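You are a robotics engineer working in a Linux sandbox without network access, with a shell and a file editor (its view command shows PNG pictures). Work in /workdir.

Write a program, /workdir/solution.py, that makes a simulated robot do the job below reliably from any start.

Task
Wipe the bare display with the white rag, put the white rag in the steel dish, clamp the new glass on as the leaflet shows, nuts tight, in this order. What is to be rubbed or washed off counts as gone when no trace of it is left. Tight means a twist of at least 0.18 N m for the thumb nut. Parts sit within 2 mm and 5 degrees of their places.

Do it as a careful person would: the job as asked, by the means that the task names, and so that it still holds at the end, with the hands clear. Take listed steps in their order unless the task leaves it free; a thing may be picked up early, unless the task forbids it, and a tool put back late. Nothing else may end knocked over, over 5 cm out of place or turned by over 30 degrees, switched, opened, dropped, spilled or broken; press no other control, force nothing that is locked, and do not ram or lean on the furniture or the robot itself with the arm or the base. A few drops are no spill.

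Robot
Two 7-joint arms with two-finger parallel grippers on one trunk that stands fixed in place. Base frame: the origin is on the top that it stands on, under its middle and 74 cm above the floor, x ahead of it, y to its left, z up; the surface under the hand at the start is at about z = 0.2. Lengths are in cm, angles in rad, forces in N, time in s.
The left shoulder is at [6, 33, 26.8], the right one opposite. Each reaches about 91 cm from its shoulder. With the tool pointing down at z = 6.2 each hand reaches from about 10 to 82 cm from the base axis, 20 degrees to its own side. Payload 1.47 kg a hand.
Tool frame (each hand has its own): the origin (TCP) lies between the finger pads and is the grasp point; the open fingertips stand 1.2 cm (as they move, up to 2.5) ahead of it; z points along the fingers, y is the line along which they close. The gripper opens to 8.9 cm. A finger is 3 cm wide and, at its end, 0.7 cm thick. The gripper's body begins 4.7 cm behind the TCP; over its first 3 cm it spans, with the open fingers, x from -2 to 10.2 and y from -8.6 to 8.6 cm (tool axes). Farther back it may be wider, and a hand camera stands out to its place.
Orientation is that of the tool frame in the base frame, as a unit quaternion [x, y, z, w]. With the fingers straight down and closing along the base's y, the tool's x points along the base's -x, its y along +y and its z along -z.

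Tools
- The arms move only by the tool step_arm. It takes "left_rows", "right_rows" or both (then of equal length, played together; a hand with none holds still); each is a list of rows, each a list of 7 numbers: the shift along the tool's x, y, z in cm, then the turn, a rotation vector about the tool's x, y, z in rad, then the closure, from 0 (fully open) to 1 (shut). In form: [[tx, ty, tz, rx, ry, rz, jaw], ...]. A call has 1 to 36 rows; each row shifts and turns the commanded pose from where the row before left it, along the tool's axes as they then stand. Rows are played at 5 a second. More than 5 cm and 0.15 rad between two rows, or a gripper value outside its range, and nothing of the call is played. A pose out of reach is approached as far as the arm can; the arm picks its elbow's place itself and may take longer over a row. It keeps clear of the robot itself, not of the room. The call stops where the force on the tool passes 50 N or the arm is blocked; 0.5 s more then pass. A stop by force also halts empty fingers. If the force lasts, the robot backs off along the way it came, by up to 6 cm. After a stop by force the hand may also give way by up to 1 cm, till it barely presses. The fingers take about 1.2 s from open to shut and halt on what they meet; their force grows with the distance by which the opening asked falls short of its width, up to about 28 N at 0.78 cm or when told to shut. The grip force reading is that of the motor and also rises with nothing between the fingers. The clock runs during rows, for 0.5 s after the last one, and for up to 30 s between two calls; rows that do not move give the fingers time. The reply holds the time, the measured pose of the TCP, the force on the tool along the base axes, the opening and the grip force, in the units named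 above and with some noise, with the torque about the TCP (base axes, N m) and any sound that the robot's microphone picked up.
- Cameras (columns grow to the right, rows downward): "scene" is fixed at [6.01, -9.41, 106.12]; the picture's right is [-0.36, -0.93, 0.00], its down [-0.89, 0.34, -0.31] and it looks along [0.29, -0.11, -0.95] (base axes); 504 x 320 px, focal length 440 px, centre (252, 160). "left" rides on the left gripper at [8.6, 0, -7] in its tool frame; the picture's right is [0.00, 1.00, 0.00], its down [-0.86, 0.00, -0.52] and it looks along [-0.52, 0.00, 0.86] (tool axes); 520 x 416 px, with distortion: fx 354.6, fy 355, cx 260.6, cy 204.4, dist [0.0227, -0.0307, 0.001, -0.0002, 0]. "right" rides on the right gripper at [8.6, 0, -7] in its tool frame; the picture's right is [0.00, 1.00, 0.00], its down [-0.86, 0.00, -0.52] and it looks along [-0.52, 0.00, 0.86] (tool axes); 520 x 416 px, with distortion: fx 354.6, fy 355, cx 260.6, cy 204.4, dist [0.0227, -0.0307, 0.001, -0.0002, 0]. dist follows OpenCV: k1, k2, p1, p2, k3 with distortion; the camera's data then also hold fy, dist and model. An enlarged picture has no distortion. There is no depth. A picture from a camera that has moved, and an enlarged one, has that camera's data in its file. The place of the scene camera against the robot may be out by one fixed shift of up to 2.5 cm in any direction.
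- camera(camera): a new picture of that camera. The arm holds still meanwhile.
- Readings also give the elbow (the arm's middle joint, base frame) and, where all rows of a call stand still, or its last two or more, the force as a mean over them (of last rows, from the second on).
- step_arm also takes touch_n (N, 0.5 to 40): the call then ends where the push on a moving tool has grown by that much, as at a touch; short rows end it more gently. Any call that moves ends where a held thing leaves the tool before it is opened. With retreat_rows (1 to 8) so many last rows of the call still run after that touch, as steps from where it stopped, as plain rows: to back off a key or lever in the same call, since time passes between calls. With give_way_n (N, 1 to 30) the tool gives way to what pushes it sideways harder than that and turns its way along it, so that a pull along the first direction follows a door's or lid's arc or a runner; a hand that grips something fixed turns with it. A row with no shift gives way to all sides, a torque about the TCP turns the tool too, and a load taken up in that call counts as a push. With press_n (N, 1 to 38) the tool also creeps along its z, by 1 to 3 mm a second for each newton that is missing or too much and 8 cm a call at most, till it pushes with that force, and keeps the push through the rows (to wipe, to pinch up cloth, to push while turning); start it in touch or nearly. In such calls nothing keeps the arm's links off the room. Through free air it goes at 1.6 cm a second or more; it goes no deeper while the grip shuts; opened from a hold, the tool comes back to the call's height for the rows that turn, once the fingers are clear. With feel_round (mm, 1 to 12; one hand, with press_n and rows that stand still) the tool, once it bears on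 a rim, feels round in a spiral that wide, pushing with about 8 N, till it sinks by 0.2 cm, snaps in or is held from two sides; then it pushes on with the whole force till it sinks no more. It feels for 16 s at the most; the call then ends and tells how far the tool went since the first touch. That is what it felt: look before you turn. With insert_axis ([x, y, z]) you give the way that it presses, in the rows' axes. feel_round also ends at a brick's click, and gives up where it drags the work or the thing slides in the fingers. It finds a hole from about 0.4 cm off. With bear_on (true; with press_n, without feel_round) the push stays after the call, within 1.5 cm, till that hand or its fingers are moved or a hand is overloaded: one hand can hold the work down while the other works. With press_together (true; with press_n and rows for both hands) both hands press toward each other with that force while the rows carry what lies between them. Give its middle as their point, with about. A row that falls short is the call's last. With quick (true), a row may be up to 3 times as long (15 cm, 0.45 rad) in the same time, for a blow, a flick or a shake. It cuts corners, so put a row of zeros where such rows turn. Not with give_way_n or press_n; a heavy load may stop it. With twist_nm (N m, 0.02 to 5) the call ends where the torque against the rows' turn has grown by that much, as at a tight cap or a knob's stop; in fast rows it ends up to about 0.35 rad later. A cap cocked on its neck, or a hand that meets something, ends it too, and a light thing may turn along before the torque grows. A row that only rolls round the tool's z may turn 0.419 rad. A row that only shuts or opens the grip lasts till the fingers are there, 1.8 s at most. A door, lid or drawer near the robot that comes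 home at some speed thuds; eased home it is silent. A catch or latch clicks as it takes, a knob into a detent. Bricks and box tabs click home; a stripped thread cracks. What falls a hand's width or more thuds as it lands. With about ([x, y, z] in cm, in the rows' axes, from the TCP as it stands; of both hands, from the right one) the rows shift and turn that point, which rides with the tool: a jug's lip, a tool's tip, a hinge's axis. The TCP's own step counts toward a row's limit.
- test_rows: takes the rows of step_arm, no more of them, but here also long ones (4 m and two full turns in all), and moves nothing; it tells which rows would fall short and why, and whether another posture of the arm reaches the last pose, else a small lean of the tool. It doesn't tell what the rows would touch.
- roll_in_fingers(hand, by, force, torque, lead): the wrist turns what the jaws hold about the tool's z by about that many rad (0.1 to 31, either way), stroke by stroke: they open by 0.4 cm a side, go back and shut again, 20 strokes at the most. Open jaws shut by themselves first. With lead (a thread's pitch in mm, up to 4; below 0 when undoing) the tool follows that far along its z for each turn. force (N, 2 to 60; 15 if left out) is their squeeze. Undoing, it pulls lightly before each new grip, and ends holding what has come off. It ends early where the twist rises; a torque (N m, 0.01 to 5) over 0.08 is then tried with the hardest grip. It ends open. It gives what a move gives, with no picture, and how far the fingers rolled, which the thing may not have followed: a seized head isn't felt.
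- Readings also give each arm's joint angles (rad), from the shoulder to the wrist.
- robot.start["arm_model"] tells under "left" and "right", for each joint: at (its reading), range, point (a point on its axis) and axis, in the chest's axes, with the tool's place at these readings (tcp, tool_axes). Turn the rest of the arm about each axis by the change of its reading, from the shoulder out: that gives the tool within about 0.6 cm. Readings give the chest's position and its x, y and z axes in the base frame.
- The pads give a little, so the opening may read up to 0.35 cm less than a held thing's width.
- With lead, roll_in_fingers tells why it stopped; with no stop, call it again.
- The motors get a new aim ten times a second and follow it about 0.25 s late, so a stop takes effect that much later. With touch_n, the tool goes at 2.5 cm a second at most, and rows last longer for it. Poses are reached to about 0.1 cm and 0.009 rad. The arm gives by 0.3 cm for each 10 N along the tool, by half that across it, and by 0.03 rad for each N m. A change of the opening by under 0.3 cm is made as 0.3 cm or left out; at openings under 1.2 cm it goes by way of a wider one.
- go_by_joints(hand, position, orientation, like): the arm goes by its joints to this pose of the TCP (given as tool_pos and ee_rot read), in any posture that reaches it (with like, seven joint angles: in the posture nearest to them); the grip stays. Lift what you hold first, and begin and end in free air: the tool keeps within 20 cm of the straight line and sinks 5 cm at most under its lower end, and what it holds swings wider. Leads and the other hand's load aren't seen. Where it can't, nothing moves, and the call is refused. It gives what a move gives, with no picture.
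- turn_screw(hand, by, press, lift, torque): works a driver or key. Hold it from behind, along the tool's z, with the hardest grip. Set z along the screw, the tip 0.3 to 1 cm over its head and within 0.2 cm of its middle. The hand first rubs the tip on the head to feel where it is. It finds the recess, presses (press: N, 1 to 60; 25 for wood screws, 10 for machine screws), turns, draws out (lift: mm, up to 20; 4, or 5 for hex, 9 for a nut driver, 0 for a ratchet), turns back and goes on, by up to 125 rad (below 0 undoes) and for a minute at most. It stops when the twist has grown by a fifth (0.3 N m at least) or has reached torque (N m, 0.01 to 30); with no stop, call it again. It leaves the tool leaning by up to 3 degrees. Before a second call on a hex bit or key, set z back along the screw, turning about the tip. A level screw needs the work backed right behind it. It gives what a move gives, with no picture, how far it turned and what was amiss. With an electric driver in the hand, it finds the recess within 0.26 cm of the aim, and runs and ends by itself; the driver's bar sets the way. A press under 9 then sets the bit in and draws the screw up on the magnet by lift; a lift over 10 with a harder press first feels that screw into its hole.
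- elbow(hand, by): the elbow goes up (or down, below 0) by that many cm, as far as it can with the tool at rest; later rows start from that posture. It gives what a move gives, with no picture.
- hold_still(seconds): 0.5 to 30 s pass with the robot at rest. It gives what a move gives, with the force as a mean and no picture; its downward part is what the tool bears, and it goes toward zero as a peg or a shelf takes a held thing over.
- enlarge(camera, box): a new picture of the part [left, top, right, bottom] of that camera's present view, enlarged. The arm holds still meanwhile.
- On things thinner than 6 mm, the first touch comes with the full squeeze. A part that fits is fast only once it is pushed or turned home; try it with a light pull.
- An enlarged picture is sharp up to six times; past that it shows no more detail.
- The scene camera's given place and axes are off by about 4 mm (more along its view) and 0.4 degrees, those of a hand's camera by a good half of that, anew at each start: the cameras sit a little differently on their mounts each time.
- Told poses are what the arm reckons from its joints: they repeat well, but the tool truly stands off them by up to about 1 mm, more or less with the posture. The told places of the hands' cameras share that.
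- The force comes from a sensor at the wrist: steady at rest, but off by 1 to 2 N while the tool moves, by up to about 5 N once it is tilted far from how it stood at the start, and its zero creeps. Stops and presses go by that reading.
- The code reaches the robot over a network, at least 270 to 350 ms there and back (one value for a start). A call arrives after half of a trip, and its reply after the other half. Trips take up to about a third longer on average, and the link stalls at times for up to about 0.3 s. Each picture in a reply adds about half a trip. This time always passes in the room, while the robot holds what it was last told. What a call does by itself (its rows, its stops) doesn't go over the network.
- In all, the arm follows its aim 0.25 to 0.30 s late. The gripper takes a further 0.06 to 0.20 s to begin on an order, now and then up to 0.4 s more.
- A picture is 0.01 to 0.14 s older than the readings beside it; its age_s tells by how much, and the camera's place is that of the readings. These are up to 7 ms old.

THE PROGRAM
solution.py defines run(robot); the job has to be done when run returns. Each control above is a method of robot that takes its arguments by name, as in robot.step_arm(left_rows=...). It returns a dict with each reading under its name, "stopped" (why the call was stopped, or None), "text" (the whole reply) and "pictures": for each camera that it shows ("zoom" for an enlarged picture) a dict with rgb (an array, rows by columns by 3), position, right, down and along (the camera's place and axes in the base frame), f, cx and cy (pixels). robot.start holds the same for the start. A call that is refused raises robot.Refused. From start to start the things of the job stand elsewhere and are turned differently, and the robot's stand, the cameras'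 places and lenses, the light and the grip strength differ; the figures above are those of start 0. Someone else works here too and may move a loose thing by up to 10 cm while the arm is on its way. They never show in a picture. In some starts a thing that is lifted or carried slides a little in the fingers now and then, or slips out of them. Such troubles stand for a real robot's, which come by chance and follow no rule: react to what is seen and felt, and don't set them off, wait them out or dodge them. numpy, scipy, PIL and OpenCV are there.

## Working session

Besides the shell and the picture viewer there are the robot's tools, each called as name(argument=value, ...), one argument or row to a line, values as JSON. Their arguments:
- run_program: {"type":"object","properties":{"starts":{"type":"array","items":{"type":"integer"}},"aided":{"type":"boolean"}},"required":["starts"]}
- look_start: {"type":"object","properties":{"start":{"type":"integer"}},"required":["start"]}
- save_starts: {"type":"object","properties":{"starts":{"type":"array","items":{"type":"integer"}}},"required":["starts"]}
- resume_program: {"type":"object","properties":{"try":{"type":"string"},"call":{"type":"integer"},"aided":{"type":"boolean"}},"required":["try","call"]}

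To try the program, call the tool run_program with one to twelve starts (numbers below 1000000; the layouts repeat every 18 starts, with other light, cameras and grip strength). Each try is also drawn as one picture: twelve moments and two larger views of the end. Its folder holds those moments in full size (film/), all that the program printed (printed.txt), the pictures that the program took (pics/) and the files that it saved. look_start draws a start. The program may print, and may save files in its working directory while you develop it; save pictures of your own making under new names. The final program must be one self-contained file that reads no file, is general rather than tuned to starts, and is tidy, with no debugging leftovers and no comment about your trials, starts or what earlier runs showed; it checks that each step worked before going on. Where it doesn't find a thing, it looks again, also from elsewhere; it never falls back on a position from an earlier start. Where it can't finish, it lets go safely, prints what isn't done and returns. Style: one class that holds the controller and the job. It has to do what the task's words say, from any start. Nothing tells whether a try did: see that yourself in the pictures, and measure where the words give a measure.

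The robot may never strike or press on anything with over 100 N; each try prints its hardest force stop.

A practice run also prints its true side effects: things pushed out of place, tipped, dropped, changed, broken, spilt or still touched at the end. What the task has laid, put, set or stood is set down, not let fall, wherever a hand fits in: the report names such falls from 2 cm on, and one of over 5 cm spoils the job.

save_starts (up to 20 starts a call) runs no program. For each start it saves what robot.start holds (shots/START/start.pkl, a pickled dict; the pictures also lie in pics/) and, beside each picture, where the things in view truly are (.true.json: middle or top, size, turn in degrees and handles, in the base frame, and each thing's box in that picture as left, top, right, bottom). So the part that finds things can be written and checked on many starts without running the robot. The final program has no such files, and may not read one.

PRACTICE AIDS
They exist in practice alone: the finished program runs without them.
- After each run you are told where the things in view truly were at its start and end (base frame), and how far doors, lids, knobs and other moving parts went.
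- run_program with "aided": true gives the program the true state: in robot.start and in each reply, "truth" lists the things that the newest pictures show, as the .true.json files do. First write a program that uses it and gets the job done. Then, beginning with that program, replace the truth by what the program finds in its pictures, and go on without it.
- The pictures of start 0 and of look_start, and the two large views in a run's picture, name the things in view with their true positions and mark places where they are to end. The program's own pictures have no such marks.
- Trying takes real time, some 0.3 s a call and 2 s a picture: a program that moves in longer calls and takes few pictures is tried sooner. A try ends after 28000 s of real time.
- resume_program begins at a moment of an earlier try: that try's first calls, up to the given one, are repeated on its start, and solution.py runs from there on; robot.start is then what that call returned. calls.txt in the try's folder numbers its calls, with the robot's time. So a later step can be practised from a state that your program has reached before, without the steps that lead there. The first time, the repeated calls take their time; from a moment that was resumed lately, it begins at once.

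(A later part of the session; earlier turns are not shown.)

```bash
cd /workdir && cat src/c_motion.py
```

```text
class Job:
    """The controller of both arms and the job that it carries out."""

    def __init__(self, robot):
        self.robot = robot
        self.state = dict(robot.start)
        self.chest = np.eye(4)
        self.chest[:3, :3] = np.transpose(self.state["chest axes"])
        self.chest[:3, 3] = self.state["chest position"]
        self.links = {hand: self.read_links(self.state["arm_model"][hand]) for hand in HANDS}
        self.postures, self.blocked = {}, []
        self.aim = {hand: self.tool(hand) for hand in HANDS}
        self.opening = dict.fromkeys(HANDS, FULL_OPENING)
        self.load = dict.fromkeys(HANDS)
        self.mount = {hand: np.eye(4) for hand in HANDS}
        self.cast = {hand: np.zeros(2) for hand in HANDS}
        self.jig = {}
        self.leaflet = self.mat = self.rest = self.smear = None
        self.overview, self.things = [], []

    # ------------------------------------------------------------------ readings

    def call(self, control, **arguments):
        """Use a control, keep its readings and raise the alarm if a hand has lost its load."""
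        reply = getattr(self.robot, control)(**arguments)
        self.state.update(reply)
        left_tool = "left the tool" in (reply["stopped"] or "")
        for hand, thing in self.load.items():
            if thing is not None and (left_tool or self.width(hand) < self.opening[hand] + 0.2):
                thing.pose, thing.upset = at_height(flat(self.tool(hand) @ thing.in_hand), MAT), True
                self.load[hand], self.aim[hand] = None, self.tool(hand)
                raise RuntimeError(f"the {thing.kind.name} slipped out of the fingers")
        return reply

    def tool(self, hand):
        turn = Rotation.from_quat(self.state[hand + "_ee_rot"]).as_rotvec()
        return frame(self.state[hand + "_tool_pos"], turn)

    def joints(self, hand):
        return np.array(self.state[hand + "_joint angles"], float)

    def width(self, hand):
        return self.state[hand + "_width"]

    def style(self, hand):
        return "folded" if abs(self.joints(hand)[4]) > np.pi / 2 else "upright"

    # ------------------------------------------------------------------ kinematics

    def read_links(self, model):
        axes = np.array(model["axis"]) @ self.chest[:3, :3].T
        home = frame(model["tcp"], Rotation.from_matrix(np.transpose(model["tool_axes"])).as_rotvec())
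        return Record(zero=np.array(model["at"]), limits=np.array(model["range"]), home=self.chest @ home,
                      points=apply(self.chest, model["point"]),
                      axes=axes / np.linalg.norm(axes, axis=1, keepdims=True))

    def chain(self, hand, joints):
        """The tool's pose at these joint angles, and a point on and the direction of each axis."""
        links = self.links[hand]
        turn, shift, points, axes = np.eye(3), np.zeros(3), [], []
        for point, axis, angle in zip(links.points, links.axes, joints - links.zero):
            points.append(turn @ point + shift)
            axes.append(turn @ axis)
            turn = turn @ cv2.Rodrigues(axis * angle)[0]
            shift = points[-1] - turn @ point
        moved = np.eye(4)
        moved[:3, :3], moved[:3, 3] = turn, shift
        return moved @ links.home, np.array(points), np.array(axes)

    def polar(self, hand, pose):
        """Distance and bearing of a pose from the arm's column."""
        x, y = pose[:2, 3] - self.links[hand].points[0, :2]
        return np.hypot(x, y), np.arctan2(y, x)

    def from_polar(self, hand, radius, bearing, z):
        x, y = self.links[hand].points[0, :2] + radius * np.array([np.cos(bearing), np.sin(bearing)])
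        return pointing_down(x, y, z, bearing)

    def solve(self, hand, pose, joints, twist):
        """Joint angles for the pose, from a guess, with the forearm's twist held; None if out of reach."""
        joints = np.array(joints, float)
        for _ in range(25):
            tool, points, axes = self.chain(hand, joints)
            turn = cv2.Rodrigues(pose[:3, :3] @ tool[:3, :3].T)[0].ravel()
            error = np.r_[(pose[:3, 3] - tool[:3, 3]) / 20, turn, twist - joints[4]]
            if np.abs(error).max() < 1e-3:
                return joints
            jacobian = np.r_[np.cross(axes, tool[:3, 3] - points).T / 20, axes.T, np.eye(7)[4:5]]
            step = np.linalg.solve(jacobian.T @ jacobian + 1e-4 * np.eye(7), jacobian.T @ error)
            joints += step * min(1.0, 0.5 / np.abs(step).max())
        return None

    def posture(self, hand, style, pose):
        """The joint angles with which the arm takes a pose in that style; None if it cannot."""
        key = (hand, style, *np.round(pose[:3, 3] * 2), *np.round(pose[:3, 2], 2))
        if key not in self.postures:
            self.postures[key] = self.arm_posture(hand, style, pose)
        if self.postures[key] is None:
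            return None
        joints = self.postures[key].copy()
        roll = self.chain(hand, joints)[0][:3, :3].T @ pose[:3, 0]
        axis = self.links[hand].axes[6] @ self.links[hand].home[:3, 2]
        joints[6] = wrap(joints[6] + np.sign(axis) * np.arctan2(roll[1], roll[0]))
        return joints if abs(joints[6]) < self.links[hand].limits[6, 1] - 0.15 else None

    def arm_posture(self, hand, style, pose):
        radius, bearing = self.polar(hand, pose)
        swing = bearing * np.sign(self.links[hand].axes[0, 2])
        if style == "folded":
            seed, twists = [swing + 0.7, 0.6, -1.0, 1.9, -2.5, -0.95, 0.0], (-2.5, -2.25, -2.75)
        else:
            seed, twists = [swing, 0.0, 0.0, 2.2, 0.0, 0.9, 0.0], (np.interp(radius, (24, 34), (-0.6, 0)),)
        low, high = self.links[hand].limits[:6].T
        for twist in twists:
            joints = seed
            for share in (0.0, 0.5):
                on_the_way = self.from_polar(hand, 40 + share * (radius - 40), bearing, pose[2, 3])
                joints = None if joints is None else self.solve(hand, on_the_way, joints, twist)
            if joints is not None:
                roll = self.chain(hand, joints)[0][:3, :3].T @ pose[:3, 0]
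                unrolled = pose @ frame(turn=(0, 0, -np.arctan2(roll[1], roll[0])))
                joints = self.solve(hand, unrolled, joints, twist)
            if joints is not None and np.all((joints[:6] > low + 0.05) & (joints[:6] < high - 0.05)):
                if joints[3] > 0.62:
                    return joints
        return None

    def clearance(self, hand, joints, opening, load=None):
        """The least distance of arm, hand and load from columns, mast, wall, leaflet and what is on the bench."""
        tool, points, _ = self.chain(hand, joints)
        side = opening / 2
        balls = [(0, 0, -9, 4.5), (9.5, 0, -8.5, 3.5), (4.5, 0, -11, 3.0)]
        for sign in (-1, 1):
            balls += [(0, sign * (side + 2.2), -5, 2.0), (0, sign * (side + 0.6), fingertip(opening) - 1, 1.2)]
        if load is not None:
            half = load.kind.size[0] / 2
            reach = np.arange(0, half, 3.0)
            balls += [(*apply(load.in_hand, (x, 0, 0)), 2.0) for x in np.r_[reach - half + 1, half - 1 - reach]]
        balls = np.array(balls, float)
        centres, radii = apply(tool, balls[:, :3]), balls[:, 3]
        column = COLUMN_RADIUS + np.interp(tool[2, 3], (2.0, 5.4), (1.9, 0.0))
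        gaps = [np.hypot(*(centres[:, :2] - self.links[other].points[0, :2]).T) - radii - column for other in HANDS]
        links = np.r_[points[[3, 5, 6]], [(points[3] + points[5]) / 2], apply(tool, [(0, 0, -27)])]
        girths = np.array([7.0, 5.5, 4.5, 6.0, 5.0])
        stock, wall = self.jig["right"][:2, 3] + (STOCK.from_jig, -WALL_FROM_JIG) if self.jig else (49.0, -76.0)
        gaps.append(np.maximum(stock - links[:, 0], links[:, 2] - STOCK.height) - girths)
        gaps.append((links[:, 2] - girths - STUD.tip)[[0, 1, 3]])
        centres, radii = np.r_[centres, links], np.r_[radii, girths]
        x, y, z = centres.T
        gaps.append(np.hypot(x + 2, y) - radii - 4)
        gaps.append(np.maximum(np.hypot(np.maximum(x - 7, 0), y) - 3, z - 9) - radii)
        gaps.append(y - wall - radii)
        if self.leaflet is not None:
            along, deep, high = apply(inverse(self.leaflet), centres).T
            outside = np.array([np.abs(along) - LEAFLET.width / 2, high - LEAFLET.height,
                                high * np.cos(LEAFLET.slope) - deep * np.sin(LEAFLET.slope)])
            gaps.append(np.hypot(np.maximum(outside[0], 0), np.maximum(outside[1:].max(0), 0))
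                        + np.minimum(outside.max(0), 0) - radii - 0.7)
        return float(np.concatenate(gaps).min())

    def room_at(self, arm, pose, opening, load=None):
        """The clearance with which the arm takes a pose and the hovering pose above it."""
        if any(hand == arm[0] and apart(pose, other) < 3 and pose[:3, 0] @ other[:3, 0] > 0.9
               for hand, other in self.blocked):
            return -np.inf
        room = np.inf
        for z in {pose[2, 3], max(pose[2, 3], HOVER)}:
            joints = self.posture(*arm, at_height(pose, z))
            if joints is None:
                return -np.inf
            room = min(room, self.clearance(arm[0], joints, opening, load))
        return room

    # ------------------------------------------------------------------ moving

    def path_is_clear(self, hand, start, end):
        """Whether the straight way in joint space stays clear and does not sag."""
        def height(joints):
            tool = self.chain(hand, joints)[0]
            return tool[2, 3] - (0 if load is None else abs(tool[2, 0]) * load.kind.size[0] / 2)

        opening, load = self.width(hand), self.load[hand]
        floor = min(HOVER, height(start), height(end)) - 0.6
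        needed = min(0.5, *(self.clearance(hand, joints, opening, load) for joints in (start, end))) - 0.3
        way = np.linspace(start, end, 4 + int(np.abs(end - start).max() / 0.12))[1:-1]
        return all(height(joints) >= floor and self.clearance(hand, joints, opening, load) >= needed for joints in way)

    def detours(self, hand, style, start, end):
        """Lists of postures by way of which an arm might get from start to end, the plainest first."""
        first, last = (self.chain(hand, joints)[0] for joints in (start, end))
        (r0, b0), (r1, b1) = self.polar(hand, first), self.polar(hand, last)
        top = max(first[2, 3], last[2, 3])
        for rise in (1.5, 5.0, 10.0):
            for radius in ((r0 + r1) / 2, 32.0, 26.0, 38.0):
                for stops in ([((b0 + b1) / 2, 0.5)], [(b0, 0), (b1, 1)], [(b0, 0), (b0, 1), (b1, 1)],
                              [(b0, 0), (b1, 0), (b1, 1)]):
                    way = [self.posture(hand, style, self.from_polar(hand, radius, bearing, top + rise))
                           for bearing, _ in stops]
                    yield [None if joints is None else np.r_[joints[:6], start[6] + share * (end[6] - start[6])]
                           for joints, (_, share) in zip(way, stops)]
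            line = np.linspace(at_height(first, top + rise)[:3, 3], at_height(last, top + rise)[:3, 3], 6)
            yield [self.solve(hand, frame(place, turn_of(self.chain(hand, joints)[0])), joints, joints[4])
                   for place, joints in zip(line, np.linspace(start, end, 6))][1:-1]

    def route(self, hand, style, start, end):
        """Postures that lead from start to end: straight, or by way of a roomier place."""
        for way in itertools.chain([[]], self.detours(hand, style, start, end)):
            roomy = all(joints is not None and self.clearance(hand, joints, self.width(hand), self.load[hand]) > 0.5
                        for joints in way)
            if roomy and all(self.path_is_clear(hand, a, b) for a, b in zip([start, *way], [*way, end])):
                return [*way, end]
        return None

    def hop(self, hand, joints, pose=None):
        """Go to a posture by the joints, in pieces if it is far. False if the robot refuses."""
        start = self.joints(hand)
        pieces = int(np.abs(joints - start)[[0, 1, 3, 4, 5]].max() / 1.3) + 1
        for piece in range(1, pieces + 1):
            like = start + (joints - start) * piece / pieces
            aim = pose if piece == pieces and pose is not None else self.chain(hand, like)[0]
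            try:
                reply = self.call("go_by_joints", hand=hand, position=aim[:3, 3].tolist(), like=like.tolist(),
                                  orientation=Rotation.from_matrix(aim[:3, :3]).as_quat().tolist())
            except self.robot.Refused:
                return False
            self.aim[hand] = self.tool(hand) if reply["stopped"] else aim
            if reply["stopped"]:
                return False
        return True

    def change_style(self, hand, style):
        """Fold or unfold the wrist, high up in the open."""
        station = self.from_polar(hand, 32.0, -0.25, 33.0) @ frame(turn=(0, 0, -1.3))
        if not self.travel((hand, self.style(hand)), station):
            return False
        start, end = self.joints(hand), self.posture(hand, style, station)
        return all(self.hop(hand, start + share * (end - start)) for share in (0.3, 0.7, 1.0))

    def travel(self, arm, pose):
        """Bring the tool to a pose in free air, over the top of everything. False if there is no way."""
        hand, style = arm
        end = self.posture(hand, style, pose)
        if end is None:
            return False
        if style == self.style(hand) and np.allclose(self.aim[hand], pose):
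            return True
        self.rise(hand)
        if style != self.style(hand) and not self.change_style(hand, style):
            return False
        way = self.route(hand, style, self.joints(hand), end)
        if way is None:
            return False
        return all(self.hop(hand, joints) for joints in way[:-1]) and self.hop(hand, end, pose)

    def rise(self, hand):
        if self.tool(hand)[2, 3] < HOVER - 0.5:
            self.slide(hand, at_height(self.aim[hand], HOVER))

    def go(self, arm, pose):
        """Send the other arm out of the way and this one to a pose in free air."""
        self.park("left" if arm[0] == "right" else "right")
        if not self.travel(arm, pose):
            self.blocked.append((arm[0], pose))
            raise RuntimeError(f"the {arm[0]} arm could not get to its place")

    def park(self, hand):
        """Take the arm, and a folded arm's elbow too, out of the other one's way."""
        style = self.style(hand)
        place = pointing_down(*PARKING[hand, style], 0.0)
        if apart(self.tool(hand), place) < 2:
            return
        if not self.travel((hand, style), place):
            self.rise(hand)
        elif style == "folded":
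            tucked = self.solve(hand, place, self.joints(hand), -2.85)
            if tucked is not None:
                self.hop(hand, tucked, place)

    def rows(self, hand, start, end, step):
        """Rows for step_arm that lead straight from one pose to another."""
        shift, turn = end[:3, 3] - start[:3, 3], turn_of(inverse(start) @ end)
        count = int(max(1, np.ceil(np.linalg.norm(shift) / step), np.ceil(np.linalg.norm(turn) / 0.12)))
        jaw = float(np.clip(1 - self.opening[hand] / FULL_OPENING, 0, 1))
        axes = [(start @ frame(turn=turn * row / count))[:3, :3] for row in range(count)]
        return [[*map(float, shift @ turned / count), *map(float, turn / count), jaw] for turned in axes]

    def slide(self, hand, pose, step=2.0, **options):
        """Move the tool straight to a pose; returns why it stopped on the way, if it did.

        The rows start from the commanded pose, which is steadier than the measured one.
        """
        start, stopped = self.aim[hand], None
        rows = self.rows(hand, start, pose, step)
        while rows and not stopped:
            stopped = self.call("step_arm", **{hand + "_rows": rows[:36]}, **options)["stopped"]
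            rows = rows[36:]
        way, got = pose[:3, 3] - start[:3, 3], self.tool(hand)[:3, 3]
        if stopped:
            pose = frame(way * (way @ (got - pose[:3, 3])) / max(way @ way, 1e-9)) @ pose
        self.aim[hand] = pose if np.linalg.norm(got - pose[:3, 3]) < 0.4 else self.tool(hand)
        return stopped

    def lower(self, hand, z, step=0.2, force=4.0):
        """Sink to a height, or till the tool touches something; returns whether it did."""
        return bool(self.slide(hand, at_height(self.aim[hand], z), step, touch_n=force))

    def grip(self, hand, opening):
        """Move the fingers and return the opening at which they end."""
        self.opening[hand] = opening
        self.slide(hand, self.aim[hand])
        return self.width(hand)
```

```bash
cd /workdir && cat src/d_vision.py src/e_plan.py
```

```text
    # ------------------------------------------------------------------ looking

    def look(self, hand):
        """A picture from the hand's camera."""
        view = Record(hand=hand, tool=self.tool(hand), opening=self.width(hand))
        picture = self.robot.camera(camera=hand)["pictures"][hand]
        axes = np.transpose([picture["right"], picture["down"], picture["along"]])
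        view.told = frame(picture["position"], Rotation.from_matrix(axes).as_rotvec())
        view.focal = np.array([picture["f"], picture.get("fy", picture["f"])])
        view.centre = np.array([picture["cx"], picture["cy"]]) - 0.5
        view.lens = np.array(picture.get("dist", np.zeros(5)), float)
        view.rgb = np.asarray(picture["rgb"], np.float32)
        view.arms = {side: self.chain(side, self.joints(side))[:2] for side in HANDS}
        return self.develop(view)

    def develop(self, view):
        """Work out what a view needs before things are looked for in it."""
        view.camera = mounted(view, self.mount[view.hand])
        view.smooth = cv2.GaussianBlur(view.rgb, (0, 0), 0.7)
        view.free = np.ones(view.rgb.shape[:2], np.float32)
        load = self.load[view.hand]
        if load is None or load.kind.soft:
            self.hide_robot(view)
        if load is not None and load.kind.soft:
            hide(view, apply(view.tool, [(x, y, z) for x in (-3, 4) for y in (-1.6, 1.6) for z in (-3, 3.6)]))
        if self.leaflet is not None:
            hide(view, apply(self.leaflet, [(x * LEAFLET.width / 2, z / np.tan(LEAFLET.slope) + y, z)
                                            for x in np.linspace(-1.03, 1.03, 9) for y in (0, 6)
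                                            for z in np.linspace(0, LEAFLET.height, 6)]))
        cast = colour_cast(view.rgb)
        view.cast = self.cast[view.hand] = self.cast[view.hand] if cast is None else cast
        view.colours = colour_maps(view)
        return view

    @staticmethod
    def hide_robot(view):
        """Take the hand's own fingers, the columns and the other arm out of a view."""
        side, tip = view.opening / 2 - 0.25, fingertip(view.opening) + 0.25
        for sign in (-1, 1):
            hide(view, apply(view.tool, [(x, sign * (side + y), z) for x in (-1.8, 1.8) for y, z in
                                         ((0, tip), (1.3, tip), (0, -5), (5, -5), (2.6, tip - 4))]))
        cube = np.array(np.meshgrid(*[(-1, 1)] * 3)).reshape(3, -1).T
        for hand, (tool, points) in view.arms.items():
            hide(view, [(*(points[0, :2] + corner), z) for corner in disc(2 * COLUMN_RADIUS - 1, sides=12)
                        for z in (0, 2)])
            if hand != view.hand:
                hide(view, apply(tool, cube * (7, 9, 9) + (4, 0, -6)))
                for a, b in ((3, 5), (5, 6)):
                    hide(view, np.r_[points[a] + 5 * cube, points[b] + 5 * cube])

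    def look_from(self, x, y, z, heading, centred=False):
        """A picture from above a place, with whichever arm gets there; None if none does.

        The camera is on the side of heading, or nearly. If centred, the place is in the picture's middle.
        """
        for turn in (0.0, 0.8, -0.8, 1.6, -1.6):
            pose = pointing_down(x, y, z, heading + turn) @ frame((centred * (z / 2 - 5.1), 0, 0))
            for arm in sorted(ARMS, key=lambda arm: (arm[0] == "left") != (y > -10)):
                load = self.load[arm[0]]
                if load is not None and arm[1] != self.style(arm[0]):
                    continue
                if self.room_at(arm, pose, self.width(arm[0]), load) > 0.5:
                    self.park("left" if arm[0] == "right" else "right")
                    if self.travel(arm, pose):
                        if load is None and self.width(arm[0]) < 6:
                            self.grip(arm[0], FULL_OPENING)
                        return self.look(arm[0])
        return None

    # ------------------------------------------------------------------ finding things

    def survey(self):
        """Look over the bench and note where the leaflet, the mat and the things of the job are."""
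        views = [view for view in (self.look_from(*place, np.pi / 2) for place in LOOKOUTS) if view]
        if not views:
            raise RuntimeError("the bench could not be looked over")
        foot = [("grey", [slab(LEAFLET.width, 2.0) + (0, 1)])]
        score, pose = matches(views, foot, MAT, np.radians(np.arange(-125, -54, 2.0)), (36, -70, 66, 20), 0.25, 1)[0]
        self.leaflet = at_height(pose, 0.0) if score > 0.3 else None
        self.overview = [self.develop(view) for view in views]
        kinds = (BED, DISH, RAG, DISPLAY, GLASS, GUIDE, PAD, PLATE, WASHER, WASHER, NUT, NUT)
        self.things = [Record(number=number, kind=kind, pose=None, origin=None, upset=False, examined=False,
                              searches=0, failed=[], misses=0) for number, kind in enumerate(kinds)]
        for thing in self.things:
            self.note(thing, sightings(self.overview, thing.kind, most=1 + len(self.taken_places(thing))))
        for thing in self.things:
            if thing.pose is None:
                self.search(thing)
        display, glass = (self.all_of(kind)[0].pose for kind in (DISPLAY, GLASS))
        self.rest = level(*(display[:3, 3] + glass[:3, 3]) / 2, heading_of(display) + np.pi / 2)

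    def all_of(self, kind):
        return [thing for thing in self.things if thing.kind.name == kind.name]

    def taken_places(self, thing):
        """The poses of the things that it could be taken for: its twin, and in the open all of its colour."""
        return [other.pose for other in self.things if other is not thing and other.pose is not None
                and other.kind.patches[0][0] == thing.kind.patches[0][0]
                and (other.kind.name == thing.kind.name or not thing.upset)]

    def note(self, thing, found):
        """Take the best of these sightings as a thing's place, if it is good enough; returns whether it is."""
        found = [seen for seen in found if seen.seen > 0.4 and seen.score + seen.support > seen.kind.sure
                 and all(apart(seen.pose, pose) > 1.5 for pose in self.taken_places(thing))]
        if found:
            best = max(found, key=lambda seen: seen.score + seen.support)
            turn = 0.0 if thing.pose is None else wrap(heading_of(thing.pose) - heading_of(best.pose))
            period = best.kind.period
            thing.pose = best.pose @ level(0, 0, 0, round(turn / period) * period if period else turn)
            thing.kind, thing.upset = best.kind, False
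        return bool(found)

    def search(self, thing):
        """Look for a thing about its last place, then all over the bench, the nearer parts first."""
        places, tried = list(LOOKOUTS + MORE_LOOKOUTS), self.taken_places(thing)
        thing.searches += 1
        if thing.pose is not None:
            if self.examine(thing, thing.pose):
                return
            x, y = thing.pose[:2, 3]
            places = [(x, y, 24.0)] + sorted(places, key=lambda place: np.hypot(place[0] - x, place[1] - y))
        views = (self.look_from(*place, heading) for place in places for heading in (np.pi / 2, -np.pi / 2))
        for view in filter(None, views):
            for seen in sightings([view], thing.kind, most=3):
                if seen.score > 0.45 and seen.seen > 0.3 and all(apart(seen.pose, pose) > 4 for pose in tried):
                    tried.append(seen.pose)
                    if len(tried) < 12 and self.examine(thing, seen.pose):
                        return
        raise RuntimeError(f"the {thing.kind.name} was not found")

    def examine(self, thing, place, again=True):
        """Look at a place from two sides; if the thing is about, note how it lies. Returns whether it is."""
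        kind, views = thing.kind, []
        heading = heading_of(place) + 0.8 * (thing.searches - 1)
        for _ in range(2):
            view = self.look_from(*place[:2, 3], 11.0 + 0.45 * kind.size[0], heading, centred=True)
            if view is not None:
                views.append(view)
                heading = heading_of(view.tool) + np.pi
        if not views:
            return False
        if kind.soft or not thing.upset:
            return self.note(thing, sightings(views, kind, place, 11.0, 1 + len(self.taken_places(thing))))
        guesses = rough_poses(views, kind, place, self.taken_places(thing))
        if again and guesses and apart(guesses[0], place) > 3.5:
            return self.examine(thing, guesses[0], again=False)
        found = [seen for pose in guesses for seen in tumbled(views, kind, pose) if seen.support > kind.borne]
        thing.examined = self.note(thing, found)
        return thing.examined

    def confirm(self, thing, view):
        """Whether a view shows a thing close to its last place, which is then noted afresh."""
        kind = thing.kind
        if kind.soft:
            return self.note(thing, sightings([view], kind, thing.pose, 1.0))
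        again = refound(view, kind, thing.pose)
        if thing.examined:
            return again.support > kind.borne and apart(again.pose, thing.pose) < 0.4
        seen = sightings([view], kind, thing.pose, 1.0, any_turn=False)[0]
        sure = seen.score + seen.support > kind.sure
        if again.support > max(0.8, seen.support + 0.05 if sure else 0):
            seen, again.score = again, 1.0
        return self.note(thing, [seen])

    def still_there(self, thing, view):
        """Whether a thing lies as it last did. If the view doesn't show it there, it is sought."""
        kind, before = thing.kind, self.lying(thing)
        if not self.confirm(thing, view):
            thing.upset = True
            self.search(thing)
        change = inverse(before) @ self.lying(thing)
        return (thing.kind is kind and np.hypot(*change[:2, 3]) < (0.5 if thing.examined else 1.0)
                and abs(change[2, 3]) < 0.3 and np.linalg.norm(turn_of(change)) < 0.2)

    def measure_jig(self, arm):
        """Look at the jig's bed from both ends: this gives its place and how the camera sits on the hand."""
        hand, bed = arm[0], self.all_of(BED)[0]
        views = []
        for turn in (0.0, np.pi):
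            for back, z in ((0.0, HOVER), (9.0, 17.0)):
                pose = at_height(flat(bed.pose), z) @ pointing_down(0, 0, 0, turn) @ frame((back, 0, 0))
                if self.room_at(arm, pose, self.width(hand)) > 0:
                    self.go(arm, pose)
                    views.append(self.look(hand))
        if len(views) < 3:
            raise RuntimeError(f"the {hand} arm cannot look at the jig")
        pose, mount, agreement = calibrate(views, at_height(flat(bed.pose), BED.rests))
        if agreement < 0.6:
            self.search(bed)
            raise RuntimeError("the jig could not be measured")
        mark = [sum(sample(view.colours["orange"], project(view, apply(pose, side * JIG_MARK))).sum()
                    for view in views) for side in (1, -1)]
        bed.pose = pose @ level(0, 0, 0, 0.0 if mark[0] > mark[1] else np.pi)
        self.jig[hand], self.mount[hand] = at_height(bed.pose, 0.0), mount
        for view in self.overview:
            view.camera = mounted(view, self.mount[view.hand])
        self.mat = mat_in(self.overview)

    # ------------------------------------------------------------------ planning grasps

    def obstacles(self, but):
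        """Outline and top of everything that is known to lie on the bench, except one thing."""
        jig = self.jig["right"]
        solids = [(jig, slab(23.0, 11.0), JIG_TOP), (jig @ level(GUIDE_ALONG, 0, 0, np.pi), FORK, GUIDE.entry),
                  (self.rest, slab(21.0, 7.8), 0.6)]
        solids += [(jig, disc(0.8, x, sides=8), STUD.tip) for x in (-STUD.along, STUD.along)]
        solids += [(self.rest @ level(0, y, 0), slab(21.0, 0.8), DISPLAY.rests) for y in (-3.5, 3.5)]
        for thing in self.things:
            if thing.number != but.number:
                base = self.lying(thing)
                solids += [(base, outline, base[2, 3] + top) for outline, top in thing.kind.solids]
        return [(apply(flat(pose), np.c_[outline, np.zeros(len(outline))])[:, :2], top)
                for pose, outline, top in solids]

    @staticmethod
    def turned(kind, pose):
        """The pose and its turned forms that take the same room."""
        turns = (0, 4) if kind.period else (0, 4, 2, 6, 1, 3, 5, 7)
        return [pose @ level(0, 0, 0, turn * np.pi / 4) for turn in turns]

    @staticmethod
    def toppled(thing):
        return bool(thing.kind.falls) and thing.pose[2, 2] < 0.7

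    def lying(self, thing):
        """A thing's pose as far as the hand can follow it, rid of small errors in height and tilt.

        For a toppled thing it is a level pose about its middle, with x the way that its top points.
        """
        pose, kind, slack = thing.pose, thing.kind, 0.2 if thing.examined else 0.45
        if self.toppled(thing):
            return level(*(pose @ kind.middle)[:3, 3], np.arctan2(pose[1, 2], pose[0, 2])) @ inverse(kind.middle)
        if np.abs(pose[2, :2]) @ kind.size[:2] > max(1.5 * slack, 0.5 * (not kind.period)):
            lean = turn_of(inverse(flat(pose)) @ pose)
            return flat(pose) @ frame(turn=lean * min(1.0, 0.5 / np.linalg.norm(lean)))
        ground = MAT * (distance_to(self.mat, pose[:2, 3]) < 0)
        usual = kind.rests if MAT < kind.rests < pose[2, 3] + slack else ground
        return at_height(flat(pose), usual if abs(pose[2, 3] - usual) < slack else max(pose[2, 3], ground))

    @staticmethod
    def finger_room(obstacles, pose, opening, held, spare):
        """For fingers that close at this pose: how much higher they have to stay for what lies under their tips,
        up to spare, and the least gap between them or the hand and what is higher than that."""
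        inner, outer, tip = max(held / 2, opening / 2 - 0.7) + 0.2, opening / 2 + 0.7, fingertip(held)
        profile = [(inner, 0), ((inner + outer) / 2, 0)] + [(outer + y, up) for y, up in FINGER_BACK]
        hand = [(x, side * y, tip - up) for x in np.linspace(-1.5, 1.5, 5) for y, up in profile for side in (-1, 1)]
        points = apply(pose, hand + HAND_BODY)
        rise, room = 0.0, 2.0
        for outline, top in obstacles:
            gaps, over = distance_to(outline, points[:, :2]), top + 0.03 - points[:, 2]
            low = over < spare + 0.1
            rise, room = over[low & (gaps < 0.2)].max(initial=rise), gaps[~low].min(initial=room)
        return min(rise, spare), room

    def best_goal(self, arm, load, goals):
        """Of the goals, the one at which the arm has the most room with its load, and that room."""
        rooms = [min(self.room_at(arm, goal @ inverse(load.in_hand), load.kind.held + 1.0, load), 4.0)
                 for goal in goals]
        best = int(np.argmax([room - 0.3 * (rank // 2) for rank, room in enumerate(rooms)]))
        return best, rooms[best]

    def grasps(self, thing, offsets):
        """The ways in which fingers can close on a thing as it lies without striking anything, the best first."""
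        kind, base = thing.kind, self.lying(thing)
        obstacles = [(outline, top) for outline, top in self.obstacles(thing) + [(self.mat, MAT), (slab(400, 400), 0)]
                     if distance_to(outline, base[:2, 3]) < kind.size[0] / 2 + 11]
        bite, slant = kind.bite - 0.12 * min(thing.misses, 2), 0.0
        turns = (0.0, np.pi) if kind.period else np.arange(24) * np.pi / 12
        if self.toppled(thing):
            bite, slant = kind.middle[2, 3] - 0.7, RIGHTING.start
            turns = turns if thing.pose[2, 2] < -0.95 else (0.0,)
        spare = kind.middle[2, 3] - bite
        found = []
        for offset, turn, play in itertools.product(offsets, turns, (1.4, 0.7)):
            tips = level(0, 0, 0, turn) @ frame((offset, 0, bite), (0, slant, 0))
            grasp = tips @ pointing_down(0, 0, fingertip(kind.held), 0.0)
            opening = min(kind.size[1] + play, FULL_OPENING)
            rise, gap = self.finger_room(obstacles, base @ grasp, opening, kind.held, spare)
            failed = sum(apart(grasp, other) < 0.5 and abs(np.sin(turn - heading_of(other))) < 0.4
                         for other in thing.failed)
            merit = (4 * min(gap, 0.8) - 3 * rise / spare - 0.8 * (offset != kind.offsets[0]) - 0.5 * abs(offset)
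                     - 1.0 * (play < 1) - 4.0 * failed)
            grasp = lifted(grasp, rise)
            if gap > 0 and failed < 2:
                found.append(Record(grasp=grasp, pose=base @ grasp, opening=opening, feel=rise > 0,
                                    in_hand=inverse(grasp) @ level(0, 0, 0, 0 if kind.period else turn),
                                    spare=spare - rise, merit=merit))
        return sorted(found, key=lambda grasp: -grasp.merit)

    def plan(self, thing, goals, relay=False):
        """The best way to take a thing up so that it can be put at one of the goals; None if there is none.

        For a relay, which ends in the open, the thing may be taken anywhere along its length.
        """
        kind, best, at_goal = thing.kind, None, {}
        offsets = np.linspace(-1, 1, 11) * (kind.size[0] / 2 - 0.4) if relay and kind.period else kind.offsets
        for grasp in self.grasps(thing, offsets):
            for arm in ARMS:
                hand, style = arm
                effort = 0.3 * (apart(self.tool(hand), level(*PARKING[hand, self.style(hand)])) < 2)
                merit = grasp.merit - effort - 1.0 * (style != self.style(hand)) - 1.0 * relay
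                if best is not None and merit + 1 < best.merit:
                    continue
                key = (arm, *np.round(grasp.in_hand[0], 1))
                if key not in at_goal:
                    at_goal[key] = self.best_goal(arm, Record(kind=kind, in_hand=grasp.in_hand), goals)[1]
                room = at_goal[key] if at_goal[key] <= 0 else min(self.room_at(arm, grasp.pose, grasp.opening),
                                                                  at_goal[key], 2.0)
                if room > 0:
                    merit += room / 2 - 0.1 * abs(self.posture(*arm, grasp.pose)[6] - self.joints(hand)[6])
                    if best is None or merit > best.merit:
                        best = Record(**{**vars(grasp), "arm": arm, "merit": merit, "relay": relay})
        return best

    def free_spots(self, thing, near):
        """Level poses on the bare mat with room for a thing and the fingers, the nearest first."""
        x, y = np.meshgrid(np.arange(BENCH[0], BENCH[2], 2.0), np.arange(BENCH[1], BENCH[3], 2.0))
        places = np.c_[x.ravel(), y.ravel()]
        places = places[np.argsort(np.linalg.norm(places - near[:2, 3], axis=1))]
        length, width = thing.kind.size[:2]
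        headings = np.arange(4) * np.pi / 4 if thing.kind.period else np.zeros(1)
        spine = np.linspace(-1, 1, 7)[:, None] * max(length - width, 0) / 2
        ways = np.c_[np.cos(headings), np.sin(headings)]
        points = places[:, None, None] + spine * ways[:, None]
        room = -distance_to(self.mat, points) - 1.0
        for outline, _ in self.obstacles(thing):
            room = np.minimum(room, distance_to(outline, points))
        fits = (room.min(2) > width / 2 + 1.2) & (room[..., 3] > width / 2 + 2.4)
        return [level(*places[place], MAT, headings[turn]) for place, turn in np.argwhere(fits)]

    def spots_for(self, thing, near, goals=None):
        """Where a thing can be set down: on the rest that it came from, or on a free spot, the nearest first.

        If goals are given, only places from which it can be taken to one of them count.
        """
        spots = [thing.origin] if thing.kind.rests > MAT and thing.origin is not None else []
        for spot in spots + self.free_spots(thing, near)[:100]:
            trial = Record(**{**vars(thing), "pose": spot, "failed": [], "misses": 0})
            onward = None if goals is None else self.plan(trial, goals)
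            if goals is None or (onward is not None and onward.merit > 0):
                yield spot

    def plan_fetch(self, thing, goals):
        """The best way to take a thing to one of the goals, if need be by way of a spot from which another
        arm or another grasp can go on with it; None if there is none."""
        direct = self.plan(thing, goals)
        if direct is not None and direct.merit > 0:
            return direct
        for spot in itertools.islice(self.spots_for(thing, self.jig["right"] @ level(0, -6, 0), goals), 20):
            relay = self.plan(thing, self.turned(thing.kind, spot), relay=True)
            if relay is not None:
                return relay if direct is None or relay.merit > direct.merit else direct
        return direct

    def plan_righting(self, thing):
        """A way to take a toppled thing and to set it down turned toward upright; None if there is none."""
        kind, obstacles = thing.kind, self.obstacles(thing)
        grasp = next((grasp for grasp in self.grasps(thing, kind.offsets) for arm in ARMS
                      if self.room_at(arm, grasp.pose, grasp.opening) > 0), None)
        swing = min(np.arccos(thing.pose[2, 2]), RIGHTING.swing)
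        swung = frame((0, 0, 1.3), (0, -swing, 0)) @ inverse(kind.middle)
        for spot in self.free_spots(thing, thing.pose)[:150:3] if grasp else ():
            goals = [pose @ swung for pose in self.turned(kind, spot)]
            goals = [goal for goal in goals
                     if self.finger_room(obstacles, goal @ inverse(grasp.in_hand), grasp.opening, kind.held, 0)[1] > 1]
            plan = self.plan(thing, goals) if goals else None
            if plan is not None:
                plan.goal = goals[self.best_goal(plan.arm, Record(kind=kind, in_hand=plan.in_hand), goals)[0]]
                return plan
        return None

    def ways_out(self, thing):
        """Level shifts that bring a thing toward the open without pushing it against anything, the best first."""
        rim = apply(thing.pose, np.concatenate([face.points[face.rim] for face in thing.kind.faces]))
        headings, lengths = np.arange(16) * np.pi / 8, np.arange(0, 10, 0.5)
        shifts = np.c_[np.cos(headings), np.sin(headings)][:, None] * lengths[:, None]
        outlines = [outline for outline, top in self.obstacles(thing) if top > rim[:, 2].min() + 0.2]
        outlines += [self.links[hand].points[0, :2] + disc(2 * COLUMN_RADIUS + 8, sides=12) for hand in HANDS]
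        if self.leaflet is not None:
            outlines.append(apply(self.leaflet, np.c_[slab(LEAFLET.width + 10, 24.0), np.zeros(4)])[:, :2])
        room = np.array([distance_to(outline, rim[:, :2] + shifts[:, :, None]).min(-1) for outline in outlines])
        passable = (np.minimum.accumulate(room, 2) > np.minimum(room[..., :1], 0) - 0.15).all(0)
        merit = np.where(passable & (lengths > 1), np.minimum(room, 2.5).sum(0) - 0.1 * lengths, -np.inf)
        best = [shifts[way, merit[way].argmax()] for way in np.argsort(-merit.max(1)) if passable[way, 3]]
        return [frame((*shift * min(1.0, thing.kind.size[1] / np.linalg.norm(shift)), 0)) for shift in best]

    def plan_pull(self, thing):
        """A way to draw a thing toward the open with the shut fingertips on its top; None if there is none."""
        kind, obstacles = thing.kind, self.obstacles(thing)
        middle = thing.pose @ kind.middle
        top = middle[2, 3] + (kind.size[0] if self.toppled(thing) and middle[2, 2] > -0.8 else kind.wall) / 2
        places = [at_height(flat(middle @ frame((along, 0, 0))), top)
                  for along in np.array([0, 1, -1]) * max(kind.size[0] - kind.size[1], 0) / 2]
        poses = [turned @ pointing_down(0, 0, fingertip(0), 0) for place in places for turned in self.turned(kind, place)]
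        poses = [pose for pose in poses if self.finger_room(obstacles, pose, 0, 0, 0.0)[1] > 0.1]
        for shift, pose, arm in itertools.product(self.ways_out(thing), poses, ARMS):
            if min(self.room_at(arm, pose, 0), self.room_at(arm, shift @ pose, 0)) > 0:
                return Record(arm=arm, pose=pose, shift=shift, opening=0.0)
        return None
```

```bash
cd /workdir && cat src/f_handle.py src/g_job.py
```

```text
    # ------------------------------------------------------------------ handling

    def fetch(self, thing, goals):
        """Get a thing into a hand that can take it to one of the goals; returns that arm."""
        for _ in range(10):
            arm = next(((hand, self.style(hand)) for hand in HANDS if self.load[hand] is thing), None)
            if arm is not None:
                if self.best_goal(arm, thing, goals)[1] > 0:
                    return arm
                self.put_aside(arm, goals)
            if thing.upset:
                self.search(thing)
            plan = self.plan_righting(thing) if self.toppled(thing) else self.plan_fetch(thing, goals)
            if plan is None:
                self.pull_clear(thing)
            elif self.toppled(thing):
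                self.set_upright(thing, plan)
            else:
                self.pick_up(thing, plan, goals)
        raise RuntimeError(f"the {thing.kind.name} could not be taken up")

    def pick_up(self, thing, plan, goals):
        """Carry out a plan to take a thing, unless a look from above shows that it has been moved."""
        hand = plan.arm[0]
        self.approach(plan)
        if self.still_there(thing, self.look(hand)):
            self.approach(plan)
            self.take(thing, plan)
            if not thing.kind.soft:
                self.check_hold(hand)
            if plan.relay:
                self.put_aside(plan.arm, goals)
        else:
            thing.failed, thing.misses = [], 0

    def set_upright(self, thing, plan):
        """Take a toppled thing, swing it by up to nearly a quarter turn and set it down."""
        self.approach(plan)
        self.take(thing, plan)
        thing.upset = True
        self.go(plan.arm, at_height(plan.goal @ inverse(thing.in_hand), HOVER))
        self.set_down(plan.arm[0])

    def pull_clear(self, thing):
        """Draw a thing that the fingers cannot get at toward the open."""
        plan = self.plan_pull(thing)
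        thing.upset, thing.failed = True, []
        if plan is None:
            raise RuntimeError(f"the {thing.kind.name} is out of reach")
        hand = plan.arm[0]
        self.approach(plan)
        if self.lower(hand, plan.pose[2, 3] + 1.5, step=0.5) or not self.lower(hand, plan.pose[2, 3] - 1.0, force=2.5):
            raise RuntimeError(f"the fingertips did not meet the top of the {thing.kind.name}")
        rows = self.rows(hand, self.aim[hand], plan.shift @ self.aim[hand], 0.4)
        self.call("step_arm", **{hand + "_rows": rows}, press_n=3)
        self.aim[hand], thing.pose = self.tool(hand), plan.shift @ thing.pose
        self.rise(hand)

    def approach(self, plan):
        """Hover over a planned grasp with the fingers open for it."""
        hand = plan.arm[0]
        if self.opening[hand] != plan.opening:
            self.rise(hand)
            self.grip(hand, plan.opening)
        self.go(plan.arm, at_height(plan.pose, HOVER))

    def take(self, thing, plan):
        """Grip a thing that lies under the hand and lift it."""
        hand, kind = plan.arm[0], thing.kind
        base = self.lying(thing)
        pose = base @ plan.grasp
        swing = fingertip(kind.held) - fingertip(plan.opening)
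        self.slide(hand, at_height(pose, HOVER - 0.5))
        touched = (self.lower(hand, pose[2, 3] + kind.size[2] + 0.8, step=0.5)
                   or self.lower(hand, pose[2, 3] - plan.feel * (swing + 0.5)))
        if touched or self.tool(hand)[2, 3] > pose[2, 3] + 0.3:
            highest, pose = pose[2, 3] + plan.spare + 0.15, lifted(self.aim[hand], swing - 0.05)
            if pose[2, 3] > highest:
                thing.failed.append(plan.grasp)
                thing.upset = True
                raise RuntimeError(f"the fingers met something at the {kind.name}")
        if touched or plan.feel:
            self.slide(hand, pose)
        width = self.grip(hand, kind.held - kind.squeeze)
        if not -0.4 < width - kind.held < (2.0 if kind.soft else 0.3):
            thing.failed.append(plan.grasp)
            thing.upset, thing.misses = True, thing.misses + (width < kind.held)
            self.grip(hand, plan.opening)
            raise RuntimeError(f"the fingers did not close on the {kind.name}")
        thing.in_hand, thing.examined, self.load[hand] = plan.in_hand, False, thing
        thing.failed, thing.misses = [], 0
        thing.origin = base if thing.origin is None else thing.origin
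        self.rise(hand)

    def check_hold(self, hand):
        """See how the load sits in the fingers; returns its pose. One that hangs askew is a mishap."""
        thing, view = self.load[hand], self.look(hand)
        seen = held_pose(view, thing.kind.squeezed or thing.kind, view.tool @ thing.in_hand)
        if seen.support < 0.45:
            raise RuntimeError(f"the {thing.kind.name} does not sit well in the fingers")
        upright = view.tool @ inverse(flat(view.tool) @ frame(turn=(np.pi, 0, 0)))
        lean = tilt_of(inverse(view.tool) @ seen.pose)
        if lean < min(0.04, 0.25 / thing.kind.size[0]):
            seen.pose = frame(seen.pose[:3, 3], turn_of(upright @ flat(seen.pose)))
        thing.in_hand = inverse(view.tool) @ seen.pose
        if lean > 0.1:
            raise RuntimeError(f"the {thing.kind.name} hangs askew in the fingers")
        return seen.pose

    def release(self, hand, opening=None):
        """Open the fingers, note where the load stays, and draw the hand up."""
        thing, self.load[hand] = self.load[hand], None
        thing.pose = flat(self.tool(hand) @ thing.in_hand)
        self.grip(hand, min(opening or thing.kind.size[1] + 1.0, FULL_OPENING))
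        self.rise(hand)

    def set_down(self, hand):
        """Lower the load till it is borne, and let go."""
        thing = self.load[hand]
        ground = self.aim[hand][2, 3] - (self.aim[hand] @ thing.in_hand)[2, 3]
        if not self.lower(hand, ground + 3.0, step=0.4):
            self.lower(hand, min(ground, fingertip(self.width(hand))) - 0.4)
        self.release(hand)
        thing.pose = at_height(thing.pose, max(MAT, thing.pose[2, 3] - (0.0 if thing.pose[2, 3] > 1.0 else 1.0)))

    def put_aside(self, arm, goals=None):
        """Set the load down out of the way; if goals are given, where it can be taken to one of them."""
        hand, thing = arm[0], self.load[arm[0]]
        flip = frame(turn=(np.pi, 0, 0))
        upright = Record(kind=thing.kind, in_hand=flip @ flat(flip @ thing.in_hand))
        for spot in self.spots_for(thing, self.jig["right"] @ level(0, -6, 0) if goals else self.tool(hand), goals):
            poses = self.turned(thing.kind, spot)
            best, room = self.best_goal(arm, upright, poses)
            if room > 0.5 and self.travel(arm, at_height(poses[best] @ inverse(upright.in_hand), HOVER)):
                break
        self.set_down(hand)

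    def insert(self, arm, goal):
        """Lower the load into its place on the jig, feeling for the way in if it bears on a rim."""
        hand, thing = arm[0], self.load[arm[0]]
        kind = thing.kind

        def seated():
            return (self.tool(hand) @ thing.in_hand)[2, 3] < kind.home

        self.go(arm, at_height(goal @ inverse(thing.in_hand), HOVER))
        above = at_height(goal, kind.entry + 0.5)
        for _ in range(3):
            self.slide(hand, above @ inverse(thing.in_hand), step=0.5, touch_n=5)
            for _ in range(3):
                pose = self.check_hold(hand)
                self.slide(hand, above @ inverse(pose) @ self.aim[hand], step=0.5, touch_n=5)
                if np.linalg.norm(pose[:3, 3] - above[:3, 3]) < 0.5:
                    break
            self.lower(hand, self.aim[hand][2, 3] - (above[2, 3] - kind.seat) - 0.5)
            if not seated():
                still = self.rows(hand, self.aim[hand], self.aim[hand], 1.0) * 3
                self.call("step_arm", **{hand + "_rows": still}, press_n=8, feel_round=3)
                self.aim[hand] = self.tool(hand)
            if seated():
                return
            self.slide(hand, lifted(self.aim[hand], above[2, 3] - (self.tool(hand) @ thing.in_hand)[2, 3]))
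        raise RuntimeError(f"the {kind.name} does not go into its place")

    def sits_at(self, thing, hand, goal):
        """Whether a picture from where the hand is shows the thing in its place."""
        kind = thing.kind
        seen = fit([self.look(hand)], kind, goal, (0.3, 0.3, 0.2, 0.03, 0.03, 0.03))
        off = inverse(goal) @ seen.pose
        if seen.support < 0.5:
            return False
        thing.pose = seen.pose
        return np.hypot(*off[:2, 3]) < 0.25 and abs(off[2, 3]) < 0.35 and tilt_of(off) * kind.size[0] < 0.45

    # ------------------------------------------------------------------ the job

    def over_face(self, arm, display, aside):
        """With the rag in the hand, go to where the camera sees the display's whole face."""
        poses = [at_height(self.lying(display), 21.0) @ pointing_down(0, 0, 0, turn) @ frame((-2.2, aside, 0))
                 for turn in (0.0, np.pi)]
        self.go(arm, max(poses, key=lambda pose: min(self.room_at(arm, pose, 1.0), 3.0)
                         - 0.2 * abs(wrap(heading_of(pose) - heading_of(self.aim[arm[0]])))))

    def inspect_face(self, display):
        """Take the rag to the display and look at its face from two sides; returns the arm and the face."""
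        for _ in range(5):
            arm = self.fetch(self.all_of(RAG)[0], self.turned(DISPLAY, lifted(self.lying(display), DISPLAY.size[2])))
            self.over_face(arm, display, 5.5)
            first, before = self.look(arm[0]), display.pose
            self.over_face(arm, display, -5.5)
            second = self.look(arm[0])
            if self.still_there(display, second) and refound(first, DISPLAY, before).support > 0.5:
                return arm, face_of([first, second], display.pose)
        raise RuntimeError("the display could not be seen well")

    def wipe_display(self):
        """Wipe three times, and on while a trace of the smear shows."""
        display = self.all_of(DISPLAY)[0]
        arm, face = self.inspect_face(display)
        self.smear = face if self.smear is None else self.smear
        faces = []
        for count in range(6):
            self.rub(arm, lifted(self.lying(display), DISPLAY.size[2]), count % 2)
            arm, face = self.inspect_face(display)
            faces.append(face)
            if len(faces) >= 3 and smear_left(self.smear, np.min(faces, 0)) < 0.1:
                return
        print("A trace may be left on the display.")

    def rub(self, arm, face, reverse):
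        """One round of zigzag strokes over the face, from its middle to either end."""
        hand, bare = arm[0], face[2, 3] + fingertip(self.width(arm[0]))
        poses = [at_height(face, HOVER) @ pointing_down(0, 0, 0, np.pi * turn) for turn in (reverse, 1 - reverse)]
        self.go(arm, max(poses, key=lambda pose: min(self.room_at(arm, at_height(pose, bare), 1.0), 4.0)))
        if not self.lower(hand, bare + 0.3, step=0.3, force=2.5):
            raise RuntimeError("too little of the rag stands out of the fingers")
        stops = [(0.0, 0.0)]
        for end in (1, -1):
            stops += [(end * along, across) for along in (1.6, 3.2, 3.2) for across in (1.7, -1.7)] + [(0.0, 0.0)]
        rows = [row for a, b in zip(stops, stops[1:]) for row in self.rows(hand, level(*a, 0), level(*b, 0), 0.9)]
        for first in range(0, len(rows), 24):
            stopped = self.call("step_arm", **{hand + "_rows": rows[first:first + 24]}, press_n=4)["stopped"]
            self.aim[hand] = self.tool(hand)
            if stopped or self.tool(hand)[2, 3] < bare - 0.1:
                raise RuntimeError("the rag did not glide over the display")
        self.rise(hand)

    def stow_rag(self):
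        """Lay the rag into the dish, the fingers opening along it."""
        rag, dish = self.all_of(RAG)[0], self.all_of(DISH)[0]
        for _ in range(5):
            floors = self.turned(DISH, self.lying(dish) @ level(0, 0, 0.4, np.pi / 2))
            arm = self.fetch(rag, floors)
            hand, best = arm[0], self.best_goal(arm, rag, floors)[0]
            self.go(arm, at_height(floors[best] @ inverse(rag.in_hand), 18.0) @ frame((-1.5, 0, 0)))
            if self.still_there(dish, self.look(hand)):
                break
        else:
            raise RuntimeError("the dish could not be seen well")
        self.go(arm, pointing_down(*dish.pose[:2, 3], HOVER, heading_of(self.aim[hand])))
        self.lower(hand, floors[0][2, 3] + fingertip(self.width(hand)) + 0.3, step=0.3, force=2.5)
        self.release(hand, 6.0)
        self.slide(hand, lifted(self.aim[hand], 4.0))
        view = self.look(hand)
        if not self.note(rag, sightings([view], RAG, rag.pose, 8.0)):
            self.search(rag)
        self.still_there(dish, view)
        if np.any(np.abs(inverse(dish.pose) @ rag.pose)[:2, 3] > (3.0, 2.5)):
            raise RuntimeError("the rag does not lie in the dish")

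    def place_on_jig(self, thing, along, turns):
        """Put a part into its place on the jig's axis, with one of these turns."""
        def goals(hand):
            return [self.jig[hand] @ level(along, 0, thing.kind.seat, turn) for turn in turns]

        arm = self.fetch(thing, goals("right"))
        goal = goals(arm[0])[self.best_goal(arm, thing, goals(arm[0]))[0]]
        self.insert(arm, goal)
        self.release(arm[0])
        if not self.sits_at(thing, arm[0], goal):
            thing.upset = True
            raise RuntimeError(f"the {thing.kind.name} does not sit in its place")
        thing.pose = goal

    def turn_nut(self, nut, along, turns=None):
        """Run a nut down its stud by so many turns or, without a number, till it is tight; returns the hand."""
        options = [(self.room_at(arm, pose, 4.0), arm, pose) for arm in ARMS for turn in np.arange(8) * np.pi / 4
                   for pose in [self.jig[arm[0]] @ pointing_down(along, 0, HOVER, turn)]]
        _, arm, pose = max(options, key=lambda option: min(option[0], 6.0) - 0.5 * ARMS.index(option[1]))
        hand = arm[0]
        self.park("left" if hand == "right" else "right")
        self.rise(hand)
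        self.grip(hand, NUT.held + 1.2)
        self.go(arm, pose)
        if self.lower(hand, nut.pose[2, 3] + NUT.bite + fingertip(NUT.held), step=0.3):
            raise RuntimeError("the fingers met something at the nut")
        left, tight = 2 * np.pi * (turns or 9), False
        while left > 0.5 and not tight:
            reply = self.call("roll_in_fingers", hand=hand, by=min(left, 31.0), lead=STUD.pitch_mm,
                              torque=TIGHT_NUT.torque)
            self.aim[hand], self.opening[hand] = self.tool(hand), self.width(hand)
            tight = "torque" in (reply["stopped"] or "")
            if reply["stopped"] and not tight:
                raise RuntimeError(f"the nut could not be turned: {reply['stopped']}")
            left -= max(abs(reply["fingers rolled"]), 1.0)
            nut.pose = at_height(nut.pose, max(TIGHT_NUT.seat, nut.pose[2, 3] - abs(reply["fingers rolled"]) / 20 / np.pi))
        self.rise(hand)
        if turns is None and not tight:
            raise RuntimeError("the nut does not come tight")
        return hand

    def secure_nut(self, nut, along):
        """Tighten a nut and see that it has come down onto its washer."""
        hand = self.turn_nut(nut, along)
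        if not self.sits_at(nut, hand, self.jig[hand] @ level(along, 0, TIGHT_NUT.seat)):
            raise RuntimeError("the nut has not come down onto its washer")

    def recover(self):
        """After a mishap: set down what the hands hold and draw them up."""
        for hand in HANDS:
            if self.load[hand] is None and self.tool(hand)[2, 3] < HOVER - 0.5:
                self.grip(hand, min(self.width(hand) + 0.4, FULL_OPENING))
            self.rise(hand)
            if self.load[hand] is not None:
                self.put_aside((hand, self.style(hand)))

    def persist(self, step, *arguments):
        """Do a step, starting it afresh after a mishap. Returns whether it got done."""
        self.blocked = []
        for attempt in range(6):
            try:
                if attempt:
                    self.recover()
                step(*arguments)
                return True
            except (RuntimeError, self.robot.Refused) as mishap:
                print(f"Mishap: {mishap}.")
        return False

    def steps(self):
        """The job, as (what is to be done, method, arguments)."""
        yield "finding the things", self.survey
        for arm in ARMS[:2]:
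            yield "measuring the jig", self.measure_jig, arm
        yield "wiping the display", self.wipe_display
        yield "putting the rag into the dish", self.stow_rag
        either_way, any_way = (0.0, np.pi), np.pi / 4 * np.array([0, 4, 2, 6, 1, 3, 5, 7])
        for kind, along, turns in ((GUIDE, -GUIDE_ALONG, [0.0]), (DISPLAY, 0, [np.pi]), (GLASS, 0, either_way),
                                   (PAD, 0, either_way), (PLATE, 0, either_way)):
            yield f"placing the {kind.name}", self.place_on_jig, self.all_of(kind)[0], along, turns
        studs = (-STUD.along, STUD.along)
        for kind in (WASHER, NUT):
            pair = sorted(self.all_of(kind), key=lambda thing: (inverse(self.jig["right"]) @ thing.pose)[0, 3])
            for thing, along in zip(pair, studs):
                yield f"placing a {kind.name}", self.place_on_jig, thing, along, any_way
        yield "running the first nut down", self.turn_nut, pair[0], studs[0], 5
        yield "running the second nut down", self.turn_nut, pair[1], studs[1]
        for nut, along in zip(pair, studs):
            yield "tightening the nuts", self.secure_nut, nut, along

    def run(self):
        undone = next((what for what, *step in self.steps() if not self.persist(*step)), None)
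        self.persist(self.recover)
        for hand in HANDS:
            self.persist(self.park, hand)
        print("The job is done." if undone is None else f"Not done: {undone}, and all that follows.")


def run(robot):
    Job(robot).run()
```

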